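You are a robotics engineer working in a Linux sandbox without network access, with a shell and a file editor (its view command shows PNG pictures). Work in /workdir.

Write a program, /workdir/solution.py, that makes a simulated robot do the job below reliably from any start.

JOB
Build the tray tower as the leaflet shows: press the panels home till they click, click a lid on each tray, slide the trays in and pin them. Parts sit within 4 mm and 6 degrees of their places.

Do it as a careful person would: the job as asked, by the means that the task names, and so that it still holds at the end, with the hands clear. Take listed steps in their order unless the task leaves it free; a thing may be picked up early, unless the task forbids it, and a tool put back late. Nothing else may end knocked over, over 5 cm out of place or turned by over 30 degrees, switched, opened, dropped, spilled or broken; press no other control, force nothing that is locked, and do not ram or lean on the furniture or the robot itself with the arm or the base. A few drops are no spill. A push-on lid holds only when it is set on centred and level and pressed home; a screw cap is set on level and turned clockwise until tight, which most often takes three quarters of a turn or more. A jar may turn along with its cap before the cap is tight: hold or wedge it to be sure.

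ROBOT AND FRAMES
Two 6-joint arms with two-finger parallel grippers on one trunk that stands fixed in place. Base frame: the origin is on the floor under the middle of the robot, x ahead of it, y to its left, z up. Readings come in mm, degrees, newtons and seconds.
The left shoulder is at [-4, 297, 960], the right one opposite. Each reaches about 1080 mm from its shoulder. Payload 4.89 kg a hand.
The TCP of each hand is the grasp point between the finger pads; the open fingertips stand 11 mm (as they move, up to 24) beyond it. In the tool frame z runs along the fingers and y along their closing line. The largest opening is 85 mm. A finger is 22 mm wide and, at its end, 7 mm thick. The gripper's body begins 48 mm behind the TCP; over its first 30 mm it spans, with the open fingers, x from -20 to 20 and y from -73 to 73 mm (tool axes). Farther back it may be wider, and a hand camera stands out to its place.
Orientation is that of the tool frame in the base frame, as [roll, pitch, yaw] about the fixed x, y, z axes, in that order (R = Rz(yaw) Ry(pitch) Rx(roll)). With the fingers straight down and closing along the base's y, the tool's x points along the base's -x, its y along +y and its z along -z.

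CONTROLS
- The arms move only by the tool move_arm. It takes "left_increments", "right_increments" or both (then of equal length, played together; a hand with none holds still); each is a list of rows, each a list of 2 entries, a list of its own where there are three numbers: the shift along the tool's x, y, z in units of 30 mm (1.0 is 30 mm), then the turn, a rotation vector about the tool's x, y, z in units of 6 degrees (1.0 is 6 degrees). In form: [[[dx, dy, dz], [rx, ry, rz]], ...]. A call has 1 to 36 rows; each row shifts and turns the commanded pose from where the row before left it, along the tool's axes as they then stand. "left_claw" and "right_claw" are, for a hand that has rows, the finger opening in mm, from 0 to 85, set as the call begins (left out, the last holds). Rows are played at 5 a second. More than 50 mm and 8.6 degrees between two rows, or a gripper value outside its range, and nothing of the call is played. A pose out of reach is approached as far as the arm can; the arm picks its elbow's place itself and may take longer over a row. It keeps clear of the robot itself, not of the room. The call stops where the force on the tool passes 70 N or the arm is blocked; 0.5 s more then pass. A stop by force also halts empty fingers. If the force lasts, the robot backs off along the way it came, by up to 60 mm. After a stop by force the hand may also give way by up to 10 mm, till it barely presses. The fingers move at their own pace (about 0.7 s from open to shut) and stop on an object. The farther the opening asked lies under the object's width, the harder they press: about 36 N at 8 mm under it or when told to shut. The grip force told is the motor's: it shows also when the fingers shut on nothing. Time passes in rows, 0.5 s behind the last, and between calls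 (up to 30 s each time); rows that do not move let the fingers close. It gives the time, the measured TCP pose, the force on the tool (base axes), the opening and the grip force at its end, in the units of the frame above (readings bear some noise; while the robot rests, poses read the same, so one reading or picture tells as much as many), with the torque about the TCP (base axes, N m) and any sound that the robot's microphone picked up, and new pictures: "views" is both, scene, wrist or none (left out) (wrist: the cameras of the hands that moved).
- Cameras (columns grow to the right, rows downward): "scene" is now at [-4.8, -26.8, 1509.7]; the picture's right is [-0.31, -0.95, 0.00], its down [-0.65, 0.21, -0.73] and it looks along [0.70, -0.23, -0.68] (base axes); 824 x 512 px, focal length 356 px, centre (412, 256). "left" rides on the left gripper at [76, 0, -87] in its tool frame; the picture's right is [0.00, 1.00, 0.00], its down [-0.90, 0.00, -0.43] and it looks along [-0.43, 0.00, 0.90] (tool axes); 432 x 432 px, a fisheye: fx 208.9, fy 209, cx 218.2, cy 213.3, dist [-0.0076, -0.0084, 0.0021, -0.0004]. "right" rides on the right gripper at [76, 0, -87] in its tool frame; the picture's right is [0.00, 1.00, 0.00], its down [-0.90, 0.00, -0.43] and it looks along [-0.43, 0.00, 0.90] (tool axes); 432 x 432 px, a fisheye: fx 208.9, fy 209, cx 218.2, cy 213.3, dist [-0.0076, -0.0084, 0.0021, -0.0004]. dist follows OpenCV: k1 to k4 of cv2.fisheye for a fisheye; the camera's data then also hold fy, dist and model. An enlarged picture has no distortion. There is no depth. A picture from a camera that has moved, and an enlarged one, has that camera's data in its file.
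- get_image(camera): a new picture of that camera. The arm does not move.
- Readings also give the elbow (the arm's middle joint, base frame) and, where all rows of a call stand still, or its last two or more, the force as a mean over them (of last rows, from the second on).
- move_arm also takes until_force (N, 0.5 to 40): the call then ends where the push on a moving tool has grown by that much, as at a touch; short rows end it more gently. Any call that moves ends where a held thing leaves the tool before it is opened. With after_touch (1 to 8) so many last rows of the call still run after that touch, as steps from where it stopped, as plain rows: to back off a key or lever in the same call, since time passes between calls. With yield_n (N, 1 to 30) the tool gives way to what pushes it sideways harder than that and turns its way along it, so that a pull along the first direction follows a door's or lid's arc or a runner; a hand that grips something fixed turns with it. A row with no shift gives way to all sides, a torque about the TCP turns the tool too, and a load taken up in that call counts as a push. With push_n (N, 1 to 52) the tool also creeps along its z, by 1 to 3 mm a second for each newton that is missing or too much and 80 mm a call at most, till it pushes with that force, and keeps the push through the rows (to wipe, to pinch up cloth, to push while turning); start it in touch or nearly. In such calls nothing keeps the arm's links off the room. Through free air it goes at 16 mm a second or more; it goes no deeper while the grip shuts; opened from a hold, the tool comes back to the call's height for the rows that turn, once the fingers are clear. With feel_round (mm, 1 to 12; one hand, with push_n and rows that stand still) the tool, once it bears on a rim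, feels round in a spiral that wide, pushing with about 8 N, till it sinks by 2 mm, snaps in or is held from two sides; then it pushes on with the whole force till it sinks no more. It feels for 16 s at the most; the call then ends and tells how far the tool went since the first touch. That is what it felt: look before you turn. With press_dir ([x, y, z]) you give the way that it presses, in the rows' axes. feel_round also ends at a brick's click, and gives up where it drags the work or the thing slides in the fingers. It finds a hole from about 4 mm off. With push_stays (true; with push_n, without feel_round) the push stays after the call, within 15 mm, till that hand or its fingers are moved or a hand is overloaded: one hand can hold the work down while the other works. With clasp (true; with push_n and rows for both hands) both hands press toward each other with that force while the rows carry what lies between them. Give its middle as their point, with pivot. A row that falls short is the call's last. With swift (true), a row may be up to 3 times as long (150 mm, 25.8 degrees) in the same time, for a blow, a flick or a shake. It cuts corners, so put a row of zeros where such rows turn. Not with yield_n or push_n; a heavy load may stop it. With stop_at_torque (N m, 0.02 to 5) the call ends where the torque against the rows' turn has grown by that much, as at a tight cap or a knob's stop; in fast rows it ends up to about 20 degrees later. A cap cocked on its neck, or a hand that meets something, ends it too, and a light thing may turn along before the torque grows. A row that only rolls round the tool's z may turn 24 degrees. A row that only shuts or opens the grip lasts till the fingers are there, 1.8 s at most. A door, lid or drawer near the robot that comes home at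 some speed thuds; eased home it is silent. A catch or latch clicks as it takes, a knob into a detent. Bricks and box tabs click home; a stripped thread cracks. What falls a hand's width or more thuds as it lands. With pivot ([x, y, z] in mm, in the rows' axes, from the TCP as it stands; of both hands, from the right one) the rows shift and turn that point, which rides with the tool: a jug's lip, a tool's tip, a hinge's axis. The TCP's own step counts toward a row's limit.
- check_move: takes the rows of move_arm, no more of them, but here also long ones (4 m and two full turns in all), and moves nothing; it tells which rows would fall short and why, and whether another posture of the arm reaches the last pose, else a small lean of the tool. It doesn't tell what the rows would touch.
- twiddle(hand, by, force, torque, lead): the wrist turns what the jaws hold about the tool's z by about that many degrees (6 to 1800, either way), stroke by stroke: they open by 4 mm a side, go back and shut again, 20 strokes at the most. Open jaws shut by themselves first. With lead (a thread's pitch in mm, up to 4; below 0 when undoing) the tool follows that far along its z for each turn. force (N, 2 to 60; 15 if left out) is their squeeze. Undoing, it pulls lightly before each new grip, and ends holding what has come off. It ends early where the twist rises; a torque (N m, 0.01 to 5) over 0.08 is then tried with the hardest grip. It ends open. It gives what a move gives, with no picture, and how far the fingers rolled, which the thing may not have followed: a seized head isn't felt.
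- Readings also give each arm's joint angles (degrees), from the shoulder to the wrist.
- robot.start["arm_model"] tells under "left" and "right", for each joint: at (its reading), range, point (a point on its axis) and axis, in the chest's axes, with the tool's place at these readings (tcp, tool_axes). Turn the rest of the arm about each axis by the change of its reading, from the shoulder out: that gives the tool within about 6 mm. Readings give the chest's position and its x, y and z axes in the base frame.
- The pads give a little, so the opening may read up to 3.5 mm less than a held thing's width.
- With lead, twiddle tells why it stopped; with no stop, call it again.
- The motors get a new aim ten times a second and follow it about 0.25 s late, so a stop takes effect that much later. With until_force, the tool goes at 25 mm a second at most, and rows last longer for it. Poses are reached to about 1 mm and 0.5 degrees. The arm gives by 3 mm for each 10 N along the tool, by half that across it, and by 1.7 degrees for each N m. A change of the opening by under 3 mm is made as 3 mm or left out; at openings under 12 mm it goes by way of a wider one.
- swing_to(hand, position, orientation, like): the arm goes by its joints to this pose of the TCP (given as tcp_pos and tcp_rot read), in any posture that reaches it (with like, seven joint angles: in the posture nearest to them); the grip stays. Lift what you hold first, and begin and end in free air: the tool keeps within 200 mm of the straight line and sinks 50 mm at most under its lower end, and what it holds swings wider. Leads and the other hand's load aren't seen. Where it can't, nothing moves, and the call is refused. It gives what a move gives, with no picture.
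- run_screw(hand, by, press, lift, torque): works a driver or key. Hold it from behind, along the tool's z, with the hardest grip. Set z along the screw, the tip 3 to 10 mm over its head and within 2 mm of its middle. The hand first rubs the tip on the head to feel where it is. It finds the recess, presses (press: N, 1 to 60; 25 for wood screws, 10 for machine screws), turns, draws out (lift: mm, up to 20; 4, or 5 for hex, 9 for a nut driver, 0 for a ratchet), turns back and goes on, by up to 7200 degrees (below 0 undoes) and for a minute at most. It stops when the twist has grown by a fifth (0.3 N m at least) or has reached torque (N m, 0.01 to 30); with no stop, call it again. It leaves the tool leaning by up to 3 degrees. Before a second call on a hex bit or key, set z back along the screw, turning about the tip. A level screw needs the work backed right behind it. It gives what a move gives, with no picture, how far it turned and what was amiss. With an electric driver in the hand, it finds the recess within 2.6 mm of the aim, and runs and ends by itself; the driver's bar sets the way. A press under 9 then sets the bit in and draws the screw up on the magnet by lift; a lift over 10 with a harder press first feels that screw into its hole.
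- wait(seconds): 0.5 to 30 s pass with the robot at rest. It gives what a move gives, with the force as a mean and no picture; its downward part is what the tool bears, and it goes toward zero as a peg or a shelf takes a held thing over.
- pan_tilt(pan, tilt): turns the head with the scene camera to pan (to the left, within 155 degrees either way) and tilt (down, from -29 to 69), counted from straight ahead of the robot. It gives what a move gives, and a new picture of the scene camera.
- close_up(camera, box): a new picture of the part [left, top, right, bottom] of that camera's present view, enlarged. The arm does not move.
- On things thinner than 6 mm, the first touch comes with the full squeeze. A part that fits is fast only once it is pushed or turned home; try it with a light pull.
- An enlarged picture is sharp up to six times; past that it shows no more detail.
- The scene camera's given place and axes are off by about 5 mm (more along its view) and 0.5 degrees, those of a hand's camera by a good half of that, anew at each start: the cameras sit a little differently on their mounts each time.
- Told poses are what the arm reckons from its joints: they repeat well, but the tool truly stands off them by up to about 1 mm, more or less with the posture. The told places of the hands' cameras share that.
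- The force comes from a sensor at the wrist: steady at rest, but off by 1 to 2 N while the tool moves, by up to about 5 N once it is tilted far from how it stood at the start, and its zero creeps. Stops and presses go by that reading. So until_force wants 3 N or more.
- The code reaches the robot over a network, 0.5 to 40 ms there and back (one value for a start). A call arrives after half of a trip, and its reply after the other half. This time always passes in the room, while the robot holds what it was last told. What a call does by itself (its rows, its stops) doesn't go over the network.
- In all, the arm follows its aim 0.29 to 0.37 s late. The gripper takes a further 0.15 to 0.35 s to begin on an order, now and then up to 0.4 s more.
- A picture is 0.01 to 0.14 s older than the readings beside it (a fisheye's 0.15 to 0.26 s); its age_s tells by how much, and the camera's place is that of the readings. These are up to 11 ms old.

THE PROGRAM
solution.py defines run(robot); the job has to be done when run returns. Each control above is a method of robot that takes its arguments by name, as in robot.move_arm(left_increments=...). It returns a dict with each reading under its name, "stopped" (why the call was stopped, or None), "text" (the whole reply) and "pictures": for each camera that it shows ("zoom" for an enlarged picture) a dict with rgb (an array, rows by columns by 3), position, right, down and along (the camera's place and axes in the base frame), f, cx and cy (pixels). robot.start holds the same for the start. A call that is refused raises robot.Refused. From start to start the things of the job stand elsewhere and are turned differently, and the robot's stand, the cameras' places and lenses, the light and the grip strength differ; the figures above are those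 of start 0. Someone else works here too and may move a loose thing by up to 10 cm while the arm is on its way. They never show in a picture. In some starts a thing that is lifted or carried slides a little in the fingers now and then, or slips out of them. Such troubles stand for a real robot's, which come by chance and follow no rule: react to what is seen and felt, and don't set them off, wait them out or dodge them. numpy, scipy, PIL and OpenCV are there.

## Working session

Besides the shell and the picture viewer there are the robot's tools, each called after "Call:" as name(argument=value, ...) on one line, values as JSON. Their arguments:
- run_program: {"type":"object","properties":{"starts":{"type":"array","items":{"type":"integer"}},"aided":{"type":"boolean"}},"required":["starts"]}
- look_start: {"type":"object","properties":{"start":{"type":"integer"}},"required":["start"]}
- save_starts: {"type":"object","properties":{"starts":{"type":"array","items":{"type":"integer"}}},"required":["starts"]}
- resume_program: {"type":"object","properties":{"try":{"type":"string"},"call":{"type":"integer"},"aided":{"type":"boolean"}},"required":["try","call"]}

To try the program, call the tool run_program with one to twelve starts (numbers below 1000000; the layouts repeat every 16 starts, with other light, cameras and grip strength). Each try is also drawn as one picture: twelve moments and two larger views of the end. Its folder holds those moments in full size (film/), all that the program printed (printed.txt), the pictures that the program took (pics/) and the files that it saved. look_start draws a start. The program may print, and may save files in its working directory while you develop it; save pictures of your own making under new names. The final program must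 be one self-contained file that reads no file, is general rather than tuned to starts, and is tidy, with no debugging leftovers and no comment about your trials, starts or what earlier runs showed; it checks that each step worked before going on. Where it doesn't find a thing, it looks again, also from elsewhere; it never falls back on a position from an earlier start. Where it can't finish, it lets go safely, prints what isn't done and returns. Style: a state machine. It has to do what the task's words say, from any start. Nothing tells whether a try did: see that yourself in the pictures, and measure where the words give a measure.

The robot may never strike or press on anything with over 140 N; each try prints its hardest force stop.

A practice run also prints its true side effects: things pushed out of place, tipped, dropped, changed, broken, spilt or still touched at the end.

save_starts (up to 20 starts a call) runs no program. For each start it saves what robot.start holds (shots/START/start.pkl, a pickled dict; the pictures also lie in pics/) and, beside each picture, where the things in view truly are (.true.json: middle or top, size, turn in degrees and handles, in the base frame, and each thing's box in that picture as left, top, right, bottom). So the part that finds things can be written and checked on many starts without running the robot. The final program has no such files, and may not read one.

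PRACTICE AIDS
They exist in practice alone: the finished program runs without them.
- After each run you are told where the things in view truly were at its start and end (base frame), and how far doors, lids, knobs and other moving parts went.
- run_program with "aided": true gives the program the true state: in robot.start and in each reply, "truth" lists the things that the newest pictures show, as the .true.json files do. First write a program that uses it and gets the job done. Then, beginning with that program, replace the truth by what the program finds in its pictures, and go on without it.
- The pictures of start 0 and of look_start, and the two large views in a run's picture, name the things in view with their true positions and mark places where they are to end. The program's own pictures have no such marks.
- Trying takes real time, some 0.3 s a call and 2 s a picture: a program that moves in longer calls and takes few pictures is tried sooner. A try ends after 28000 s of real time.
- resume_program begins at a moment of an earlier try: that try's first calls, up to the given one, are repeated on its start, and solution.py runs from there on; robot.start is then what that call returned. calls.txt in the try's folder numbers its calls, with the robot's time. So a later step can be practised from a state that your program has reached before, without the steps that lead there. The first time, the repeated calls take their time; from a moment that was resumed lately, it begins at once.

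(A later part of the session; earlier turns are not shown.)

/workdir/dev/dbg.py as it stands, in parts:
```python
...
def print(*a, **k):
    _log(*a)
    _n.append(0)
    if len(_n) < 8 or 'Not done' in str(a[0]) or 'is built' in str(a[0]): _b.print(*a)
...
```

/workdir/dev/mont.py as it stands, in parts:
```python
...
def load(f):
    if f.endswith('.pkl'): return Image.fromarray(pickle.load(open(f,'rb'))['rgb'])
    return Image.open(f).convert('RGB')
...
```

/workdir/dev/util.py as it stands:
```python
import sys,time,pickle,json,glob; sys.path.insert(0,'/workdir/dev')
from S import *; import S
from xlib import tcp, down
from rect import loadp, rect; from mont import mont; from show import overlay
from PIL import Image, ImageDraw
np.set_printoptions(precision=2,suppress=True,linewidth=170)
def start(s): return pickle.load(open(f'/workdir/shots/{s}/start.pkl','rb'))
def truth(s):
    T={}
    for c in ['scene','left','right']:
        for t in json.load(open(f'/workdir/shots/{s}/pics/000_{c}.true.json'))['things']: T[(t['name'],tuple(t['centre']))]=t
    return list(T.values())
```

View /workdir/m0.png

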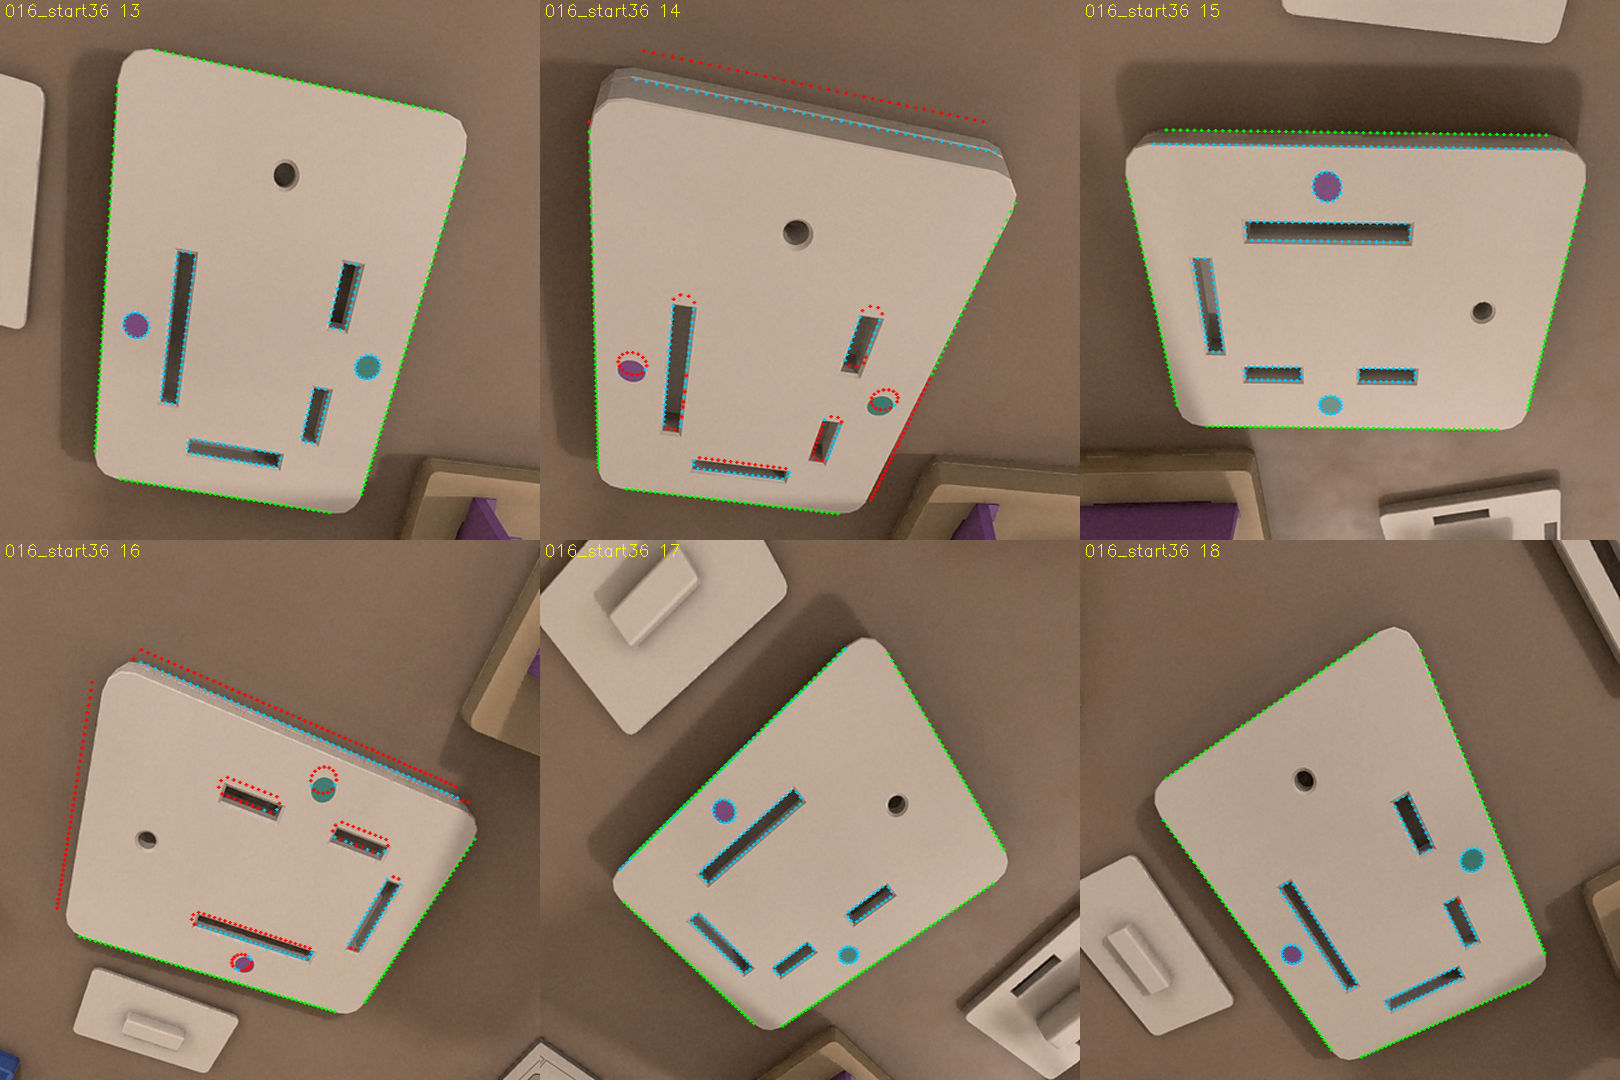

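```bash
cd /workdir; ls -l --time-style=full-iso runs/016_start36/ | awk '{print $7,$9}' | sed -n '2p;60,80p'; grep -n -B6 -A8 "does not come up" runs/016_start35/log.txt | grep -v "locate \(lid\|rack\|block\|leaflet\|table\)" | cut -c1-150 | head -70; ls runs/016_start35 | grep -v pkl
```

```text
03:55:19.186035697 f001.pkl
04:01:41.148107668 f059.pkl
04:01:55.276130083 f060.pkl
04:01:58.338061363 f061.pkl
04:02:05.632591260 f062.pkl
04:02:07.706023793 f063.pkl
04:02:14.653652653 f064.pkl
04:02:16.730147298 f065.pkl
04:02:24.597404985 f066.pkl
04:02:27.543507032 f067.pkl
04:02:38.702742214 f068.pkl
04:02:43.504881049 f069.pkl
04:02:46.406844974 f070.pkl
04:02:51.016002215 f071.pkl
04:03:01.636689777 f072.pkl
04:03:04.533651540 f073.pkl
04:03:06.685570539 f074.pkl
05:32:00.822162808 log.txt
04:03:06.402923217 pics
03:57:50.655762187 printed.txt
03:54:36.322139409 solution.py
238-   -- PLAN 399.30 
239-   move red None right (30, 36, 53, 6.0, False) 24.00 30.00 
240-   -- PICK 399.30 
241-   locate red [ 0.17  0.08 -0.66 -0.01] 0.99 0.92 127 [0.14 0.08 0.13] #48.0
242-   grip 36.00 [0.  0.2 1. ] 
243-     * move_arm stopped in row 8 (right hand): the held thing left the tool; the commanded pose is now the measured one []
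244:pick: the red does not come up
245-   -- RECOVER 409.20 
246-   -- SEARCH 413.40 
247-   locate blue [-2.75 -0.11 -1.33  0.28] 0.93 0.94 128 [0.34 0.47 0.42] #49.0
249-   locate base [ 1.2  -0.01 -2.89  2.78] 0.49 0.49 39 [ 1.98 10.    2.16] #49.2
252-   find red (array([ 716.72, -723.47]), np.float64(-72.76392299202004)) 
--
270-   -- PLAN 447.20 
271-   move red base right (20, 26, 40, 3.0, False) 21.43 20.00 
272-   -- PICK 447.20 
273-   locate red [ 1.09 -0.39  0.97  0.19] 1.00 0.95 112 [0.06 0.22 0.07] #53.0
274-   grip 26.10 [ 0.4 -0.8  0.7] 
275-     * move_arm stopped in row 6 (right hand): the held thing left the tool; the commanded pose is now the measured one []
276:pick: the red does not come up
277-   -- RECOVER 459.40 
278-   -- SEARCH 463.80 
279-   locate blue [ 1.02  0.13  0.01 -0.77] 0.95 0.96 128 [0.39 0.46 0.42] #54.0
281-   locate base [ 1.73 -0.01 -2.9   3.32] 0.50 0.50 42 [ 1.68 10.    1.86] #54.2
284-   find red (array([ 716.77, -726.06]), np.float64(-118.79793564141315)) 
--
327-   -- PLAN 545.80 
328-   move blue None right (10, 54, 68, 1.0, False) 30.00 21.72 
329-   -- PICK 545.80 
330-   locate blue [ 0.5  -0.07  0.03  0.02] 1.00 1.00 125 [0.05 0.14 0.07] #65.0
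331-   grip 53.50 [ 0.3  0.4 -0.3] 
332-     * move_arm stopped in row 7 (right hand): the held thing left the tool; the commanded pose is now the measured one []
333:pick: the blue does not come up
334-   -- RECOVER 560.10 
335-   -- SEARCH 565.00 
337-   locate base [-2.93  0.85 -1.03 -0.15] 0.47 0.73 133 [1.19 0.84 0.38] #66.1
339-   find blue (array([ 556.66, -685.12]), np.float64(-3.327475099243061)) 
340-   -- PLAN 571.40 
341-   move blue None right (0, 54, 68, 0.0, False) 15.42 7.50 
calls.txt
film
film.png
log.txt
pics
printed.txt
solution.py
```

```bash
cd /workdir; grep -E "move |grip|lift|load|slide|midway|tray|down|^[a-z]" runs/016_start33/log.txt | sed -n '/move yellow base/,$p' | cut -c1-150 | head -90
```

```text
   move yellow base left (15, 26, 40, 2.5, False) 17.68 16.00 
   grip 26.10 [-0.8  0.7 -0.1] 
   lift 26.10 [-0.7  0.1 -1.2] 
   load yellow firm [-0.76 -0.13  0.16 -0.12 -0.25  0.13] 1.00 0.87 0.88 28 #42.0
   load yellow firm [ 0.23  0.04  0.43 -0.08 -0.17  0.07] 1.00 0.92 0.98 28 #43.0
   slide [  0.48 -63.02   2.32] [ 0.45  0.24 -0.6 ] None 
   midway base [ 0.35 17.38 -0.11  0.01  0.    0.02] 1.00 0.62 34 [0.28 0.5  0.4 ] #44.0
slide: the yellow tray catches in the tower
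   load yellow firm [-0.3  -0.13  0.25 -0.05 -0.04  0.04] 1.00 0.87 0.86 27 #46.0
   load yellow firm [-0.23  0.23  0.51 -0.07 -0.22  0.03] 1.00 0.96 0.96 26 #47.0
   slide [  0.7  -64.1    3.29] [0.89 0.33 0.1 ] None 
   midway base [ 0.95 17.78  0.05 -0.   -0.   -0.21] 1.00 0.69 32 [0.25 0.52 0.38] #48.0
slide: the yellow tray catches in the tower
   load yellow firm [-0.04 -0.15  0.24  0.01  0.06  0.01] 1.00 0.86 0.86 26 #50.0
   load yellow firm [-0.21  0.19  0.32 -0.05 -0.09  0.  ] 1.00 1.00 1.00 26 #51.0
   slide [ -0.16 -63.62   2.47] [1.09 0.24 0.6 ] None 
   midway base [ 0.65 17.49  0.01  0.   -0.   -0.31] 1.00 0.59 32 [0.25 0.58 0.39] #52.0
slide: the yellow tray catches in the tower
   load yellow slid [ 0.58 -0.6  -2.16  0.05  0.83  0.01] 1.00 0.84 1.00 28 #54.0
   down [ 0.18  0.21 14.99] [ 0.5 -0.4  0. ] 
   down [-0.02  0.21 11.39] [ 0.3  0.3 -0.3] 
   down [-0.22  0.31  6.69] [-0.1  0.   0.7] 
   down [-0.02  0.41  2.39] [ 0.6 -0.6  0.3] 
   down [0.37 0.31 0.17] [ 0.  -0.6  3.3] 
   move yellow base left (20, 26, 40, 3.0, False) 18.78 20.00 
   grip 26.10 [1.3 0.5 0.9] 
   lift 26.10 [1.3 0.5 0.2] 
   load yellow firm [-0.7  -0.11 -0.06 -0.07 -0.25  0.06] 1.00 0.88 0.88 32 #58.0
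   load yellow firm [-0.49  0.07  1.67 -0.03 -0.37  0.03] 1.00 0.85 0.87 30 #59.0
   slide [ -0.06 -64.94   1.84] [1.25 0.37 0.3 ] None 
   midway base [ 0.46 19.96 -0.07  0.    0.    0.06] 1.00 0.46 65 [0.24 0.49 0.31] #60.0
   slide [-0.25  2.54  1.69] [1.03 0.32 0.5 ] None 
   down [-0.12  2.82  0.05] [0.9 0.4 1.3] 
   down [-0.06  2.84 -0.21] [0.3 0.1 2.9] 
   tray yellow [-0.01 -0.63  0.05  0.   -0.02  0.22] 0.96 0.89 87 [0.45 0.19 0.47] #61.1
   move red None left (30, 3, 20, 9.0, False) 20.12 24.58 
   grip 2.70 [ 0.7  0.4 11.9] 
   lift 2.70 [1.8 0.4 0.8] 
   load red firm [-2.11 -0.39  1.34 -0.11  0.65  0.4 ] 0.92 0.92 0.95 95 #63.0
   down [-0.47 -0.31 14.44] [-0.2 -0.3  0. ] 
   down [-0.37 -0.11 10.44] [-0.4 -0.2 -0.3] 
   down [-0.37 -0.51  6.44] [-0.3 -0.3 -0.4] 
   down [-0.57  0.49  1.54] [ 0.3 -0.2 -0.4] 
   down [-0.54  0.02 -0.46] [ 0.4 -0.8  1.2] 
   down [-0.58  0.04 -0.47] [-0.3 -0.9  4.6] 
   move lid 3 red left (10, 36, 53, 3.0, False) 30.00 20.00 
   grip 36.00 [-0.4 -0.8  2. ] 
   lift 36.00 [-0.2 -0.6 -0.4] 
   load lid 3 firm [-0.8  -0.74 -0.04  0.    0.11  0.12] 0.92 0.92 0.92 74 #66.0
   load lid 3 firm [ 0.15  0.04 -0.32  0.04 -0.04 -0.01] 1.00 1.00 1.00 74 #67.0
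   down [0.92 0.73 3.94] [-0.9  0.5  3.7] 
   down [-0.6   0.38  2.53] [0.  0.7 2.4] 
   move red base left (15, 26, 40, 2.5, False) 24.16 16.00 
   grip 26.10 [1.  0.2 1.3] 
   lift 26.10 [ 1.1  0.7 -0.4] 
   load red firm [-0.67 -0.09  1.87  0.01 -0.63 -0.01] 1.00 0.96 0.96 26 #71.0
   load red firm [-0.56  0.09  0.39  0.   -0.24 -0.  ] 1.00 0.90 0.90 26 #72.0
   slide [ -1.06 -64.5    2.72] [0.89 0.33 0.  ] None 
   midway base [ 0.7  15.13 -0.08  0.    0.   -0.43] 1.00 0.68 92 [0.28 0.36 0.36] #73.0
slide: the red tray catches in the tower
   load red firm [-0.25 -0.12  0.92  0.02 -0.1  -0.  ] 1.00 0.90 0.94 26 #75.0
   load red firm [-0.06  0.35 -0.14 -0.01 -0.07 -0.03] 1.00 0.86 0.86 26 #76.0
   slide [ -0.69 -64.1    2.45] [0.87 0.19 0.6 ] None 
   midway base [ 0.72 15.15 -0.03 -0.    0.   -0.26] 1.00 0.63 97 [0.26 0.34 0.35] #77.0
slide: the red tray catches in the tower
   load red firm [-0.33 -0.28  0.44  0.04 -0.1  -0.  ] 1.00 0.88 0.88 26 #79.0
   load red firm [ 0.61 -0.17 -0.22 -0.03  0.12  0.05] 1.00 0.90 0.90 26 #80.0
   slide [  0.25 -63.99   1.89] [0.7  0.57 0.1 ] None 
   midway base [ 0.37 -0.77 -0.36  0.02  0.   -0.24] 0.80 0.83 124 [0.19 0.3  0.3 ] #81.0
   slide [0.5  2.19 1.26] [ 0.78 -0.01 -0.1 ] None 
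   down [ 0.6   2.39 -0.24] [ 0.   0.5 -0.1] 
   down [ 0.74  2.52 -0.66] [-0.2  0.5  2.3] 
   down [ 0.76  2.67 -0.99] [-0.8  0.   4. ] 
   tray red [0.73 0.19 0.1  0.   0.02 0.42] 0.95 0.94 86 [0.43 0.22 0.45] #82.1
   move lid 2 blue left (20, 36, 53, 4.0, False) 14.20 24.00 
   grip 36.00 [0.8 0.9 0.9] 
   lift 36.00 [ 0.9  0.2 -0.2] 
   load lid 2 firm [-0.38 -0.28 -0.94 -0.04 -0.05 -0.13] 1.00 1.00 1.00 76 #84.0
   load lid 2 firm [ 0.13 -0.15  0.48 -0.1  -0.02 -0.07] 1.00 1.00 1.00 76 #85.0
   down [-0.06  0.52  2.01] [-0.5 -0.2  0.2] 
   move blue base left (10, 26, 40, 2.0, False) 24.16 20.00 
   grip 26.10 [ 0.7 -0.1  0.6] 
   lift 26.10 [ 1.   0.  -0.9] 
   load blue firm [-1.36 -0.24  1.66  0.01 -0.09  0.03] 1.00 0.79 0.63 9 #89.0
   load blue slid [-0.93 -0.07  2.24  0.   -3.27  0.  ] 1.00 0.55 0.88 9 #90.0
   slide [ -0.07 -63.61   3.13] [ 0.8   0.13 -0.4 ] None 
   midway base [ 0.47  0.54 -0.04  0.02  0.01 -0.2 ] 0.83 0.87 141 [0.26 0.27 0.33] #91.0
   slide [-0.03  1.01  0.68] [ 0.26 -1.59 -0.2 ] None 
   down [-0.03  1.03  0.82] [0.9 1.1 2.7] 
   tray blue [-0.57 -0.04  0.12  0.   -0.01 -0.13] 1.00 0.98 84 [0.42 0.24 0.43] #92.1
```

```bash
cd /workdir/dev; grep -E "locate base|midway" ../runs/016_start33/log.txt | sed -n '10,30p' | cut -c1-120; python3 v.py 016_start33 44 60 73 81 91 90
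```

```text
   locate base [-0.03  0.4  -0.25 -0.03] 1.00 0.86 150 [0.08 0.08 0.09] #20.1
   locate base [-0.05 -0.63 -0.26  0.  ] 1.00 0.85 183 [0.07 0.07 0.04] #21.0
   locate base [0.1  0.   0.14 0.08] 0.96 0.84 95 [0.1  0.08 0.11] #23.1
   locate base [0.14 0.12 0.18 0.03] 0.92 0.77 99 [0.1  0.07 0.12] #24.1
   locate base [-0.49 -0.02  0.03  0.04] 1.00 0.88 154 [0.09 0.07 0.07] #25.0
   locate base [0.8  0.14 0.41 0.02] 1.00 0.87 149 [0.06 0.11 0.08] #31.0
   midway base [ 1.94  0.94 -0.11 -0.01 -0.   -0.1 ] 1.00 0.40 81 [0.27 0.77 0.42] #34.0
   locate base [-0.34 -0.01 -0.51 -0.02] 0.95 0.85 168 [0.06 0.1  0.07] #35.0
   locate base [ 0.02  0.08  0.63 -0.02] 0.99 0.91 149 [0.06 0.09 0.07] #41.0
   midway base [ 0.35 17.38 -0.11  0.01  0.    0.02] 1.00 0.62 34 [0.28 0.5  0.4 ] #44.0
   locate base [-0.36  0.18 -0.8   0.05] 1.00 0.90 150 [0.06 0.1  0.08] #45.0
   midway base [ 0.95 17.78  0.05 -0.   -0.   -0.21] 1.00 0.69 32 [0.25 0.52 0.38] #48.0
   locate base [ 0.39 -0.01  0.31 -0.02] 0.99 0.91 151 [0.06 0.09 0.07] #49.0
   midway base [ 0.65 17.49  0.01  0.   -0.   -0.31] 1.00 0.59 32 [0.25 0.58 0.39] #52.0
   locate base [-0.79 -0.69  0.27 -0.39] 0.88 0.72 186 [0.17 0.16 0.15] #53.4
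   locate base [ 0.57  0.42 -0.04  0.37] 1.00 0.92 148 [0.06 0.09 0.07] #57.0
   midway base [ 0.46 19.96 -0.07  0.    0.    0.06] 1.00 0.46 65 [0.24 0.49 0.31] #60.0
   locate base [ 0.65 -0.64  0.08  0.14] 0.94 0.91 172 [0.06 0.1  0.07] #61.0
   locate base [-0.56  0.36 -0.04 -0.03] 0.96 0.89 151 [0.07 0.09 0.07] #70.0
   midway base [ 0.7  15.13 -0.08  0.    0.   -0.43] 1.00 0.68 92 [0.28 0.36 0.36] #73.0
   locate base [-0.03 -0.12 -0.25 -0.01] 1.00 0.91 151 [0.06 0.09 0.07] #74.0
```

View /workdir/m0.png

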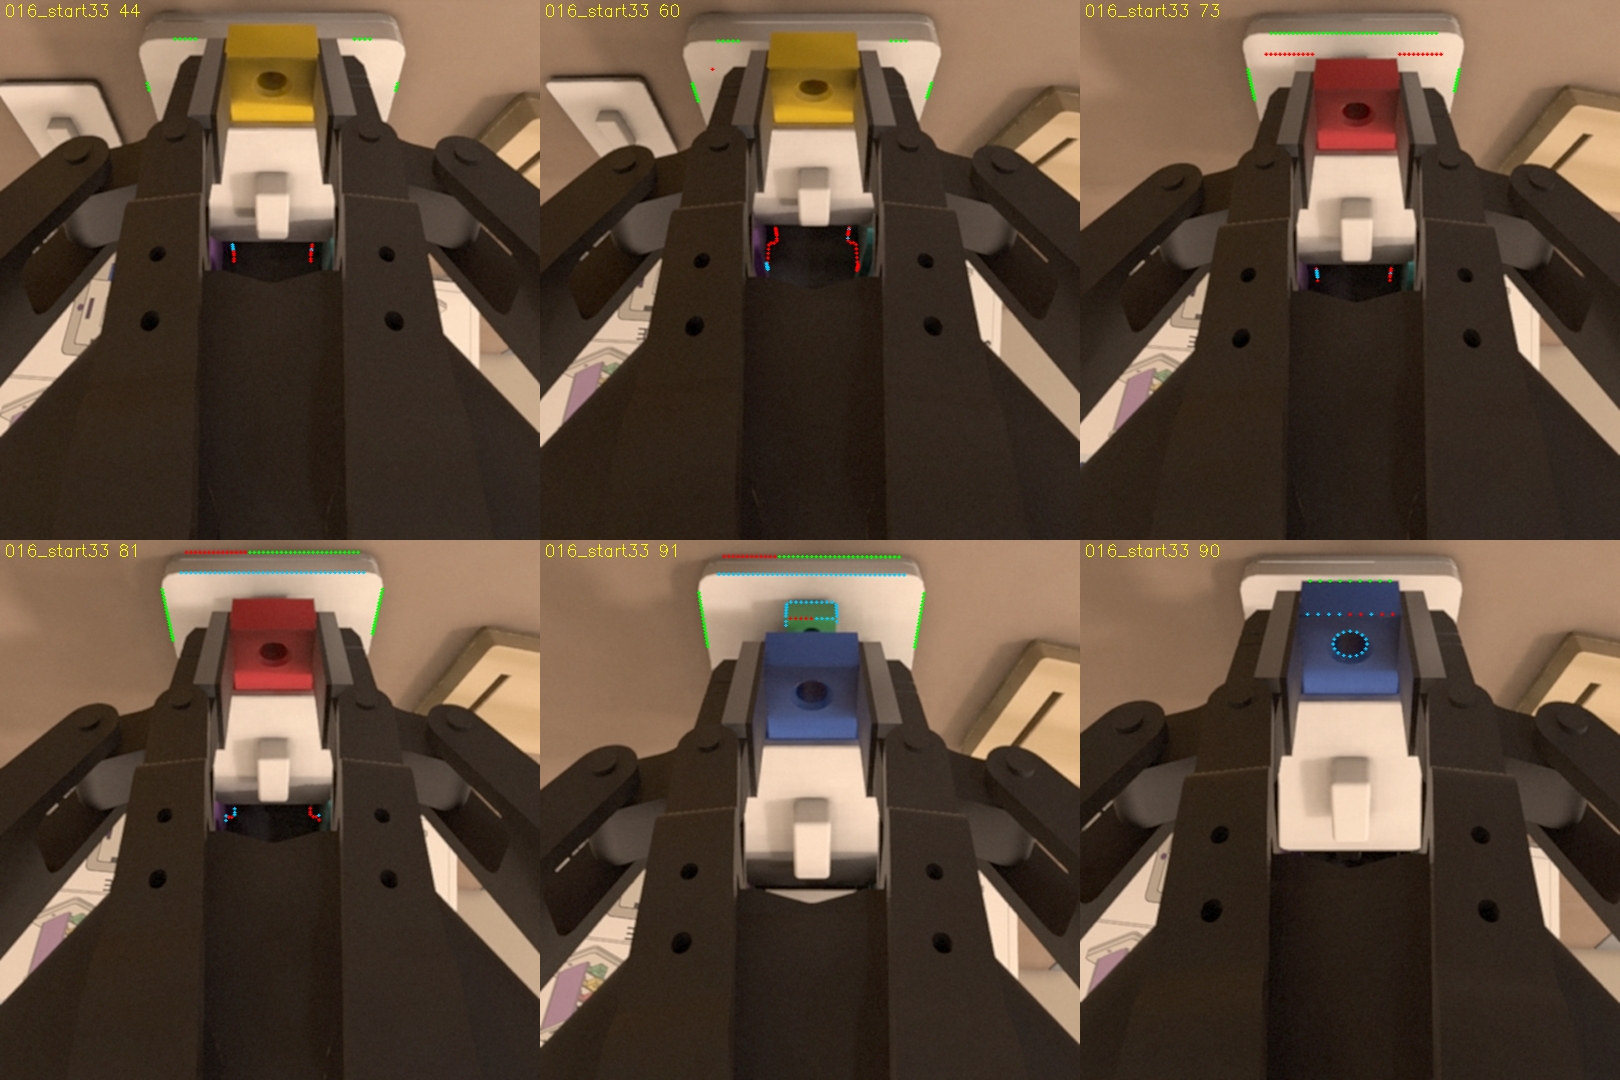

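```bash
cd /workdir/dev; cat util.py; ls ../shots | head -3; python3 - <<'E'
import json,glob
f=sorted(glob.glob('/workdir/shots/*/pics/*scene.true.json'))[0]
d=json.load(open(f)); print(type(d), d.keys() if isinstance(d,dict) else len(d))
for t in (d if isinstance(d,list) else d[[k for k in d if isinstance(d[k],list)][0]]): print(str(t)[:260])
E
```

```text
import sys,time,pickle,json,glob; sys.path.insert(0,'/workdir/dev')
from S import *; import S
from xlib import tcp, down
from rect import loadp, rect; from mont import mont; from show import overlay
from PIL import Image, ImageDraw
np.set_printoptions(precision=2,suppress=True,linewidth=170)
def start(s): return pickle.load(open(f'/workdir/shots/{s}/start.pkl','rb'))
def truth(s):
    T={}
    for c in ['scene','left','right']:
        for t in json.load(open(f'/workdir/shots/{s}/pics/000_{c}.true.json'))['things']: T[(t['name'],tuple(t['centre']))]=t
    return list(T.values())
0
1
10
<class 'dict'> dict_keys(['time_s', 'things'])
{'name': 'tower base', 'centre': [738.0, -205.0, 749.0], 'size': [120.0, 160.0, 18.0], 'yaw': 90.0, 'tilt': 0, 'foot_top_z': [740.0, 758.0], 'box': [369, 246, 421, 294]}
{'name': 'green drill tray', 'centre': [726.0, -479.0, 747.0], 'size': [54.0, 118.0, 14.0], 'yaw': -80.0, 'tilt': 0, 'foot_top_z': [740.0, 754.0], 'box': [461, 237, 494, 266]}
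{'name': 'yellow drill tray', 'centre': [698.0, -318.0, 747.0], 'size': [54.0, 118.0, 14.0], 'yaw': -88.0, 'tilt': 0, 'foot_top_z': [740.0, 754.0], 'box': [419, 253, 447, 285]}
{'name': 'red drill tray', 'centre': [711.0, -582.0, 747.0], 'size': [54.0, 118.0, 14.0], 'yaw': 95.0, 'tilt': 0, 'foot_top_z': [740.0, 754.0], 'box': [496, 234, 528, 262]}
{'name': 'blue drill tray', 'centre': [724.0, -393.0, 747.0], 'size': [54.0, 118.0, 14.0], 'yaw': -87.0, 'tilt': 0, 'foot_top_z': [740.0, 754.0], 'box': [438, 243, 466, 273]}
{'name': 'locking pin', 'centre': [689.0, 86.0, 815.0], 'size': [18.0, 18.0, 140.0], 'yaw': -82.0, 'tilt': 0, 'foot_top_z': [745.0, 885.0], 'box': [281, 268, 295, 298]}
{'name': 'teal tower side', 'centre': [848.0, 133.0, 822.0], 'size': [11.0, 90.0, 151.0], 'yaw': -85.0, 'tilt': 0, 'foot_top_z': [747.0, 897.0], 'box': [259, 225, 280, 278]}
{'name': 'tower back', 'centre': [855.0, 51.0, 822.0], 'size': [68.0, 6.0, 151.0], 'yaw': -85.0, 'tilt': 0, 'foot_top_z': [747.0, 897.0], 'box': [285, 236, 314, 264]}
{'name': 'purple tower side', 'centre': [862.0, -31.0, 822.0], 'size': [11.0, 90.0, 151.0], 'yaw': -85.0, 'tilt': 0, 'foot_top_z': [747.0, 897.0], 'box': [322, 217, 335, 263]}
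{'name': 'tower top', 'centre': [702.0, -75.0, 754.0], 'size': [83.0, 99.0, 28.0], 'yaw': 76.0, 'tilt': 0, 'foot_top_z': [740.0, 768.0], 'box': [338, 275, 369, 304]}
{'name': 'tray lid', 'centre': [1006.0, -549.0, 747.0], 'size': [54.0, 88.0, 15.0], 'yaw': -2.0, 'tilt': 0, 'foot_top_z': [740.0, 755.0], 'box': [449, 195, 475, 207]}
{'name': 'tray lid', 'centre': [894.0, -189.0, 747.0], 'size': [54.0, 88.0, 15.0], 'yaw': -97.0, 'tilt': 0, 'foot_top_z': [740.0, 755.0], 'box': [367, 230, 386, 249]}
{'name': 'tray lid', 'centre': [918.0, -520.0, 747.0], 'size': [54.0, 88.0, 15.0], 'yaw': 163.0, 'tilt': 0, 'foot_top_z': [740.0, 755.0], 'box': [452, 210, 478, 220]}
{'name': 'tray lid', 'centre': [900.0, -315.0, 747.0], 'size': [54.0, 88.0, 15.0], 'yaw': -114.0, 'tilt': 0, 'foot_top_z': [740.0, 755.0], 'box': [403, 222, 421, 239]}
{'name': 'pin block', 'centre': [689.0, 86.0, 762.0], 'size': [60.0, 60.0, 45.0], 'yaw': -82.0, 'tilt': 0, 'foot_top_z': [740.0, 785.0], 'box': [281, 286, 311, 319]}
{'name': 'panel rack', 'centre': [855.0, 51.0, 749.0], 'size': [220.0, 110.0, 18.0], 'yaw': -85.0, 'tilt': 0, 'foot_top_z': [740.0, 758.0], 'box': [264, 243, 343, 287]}
```

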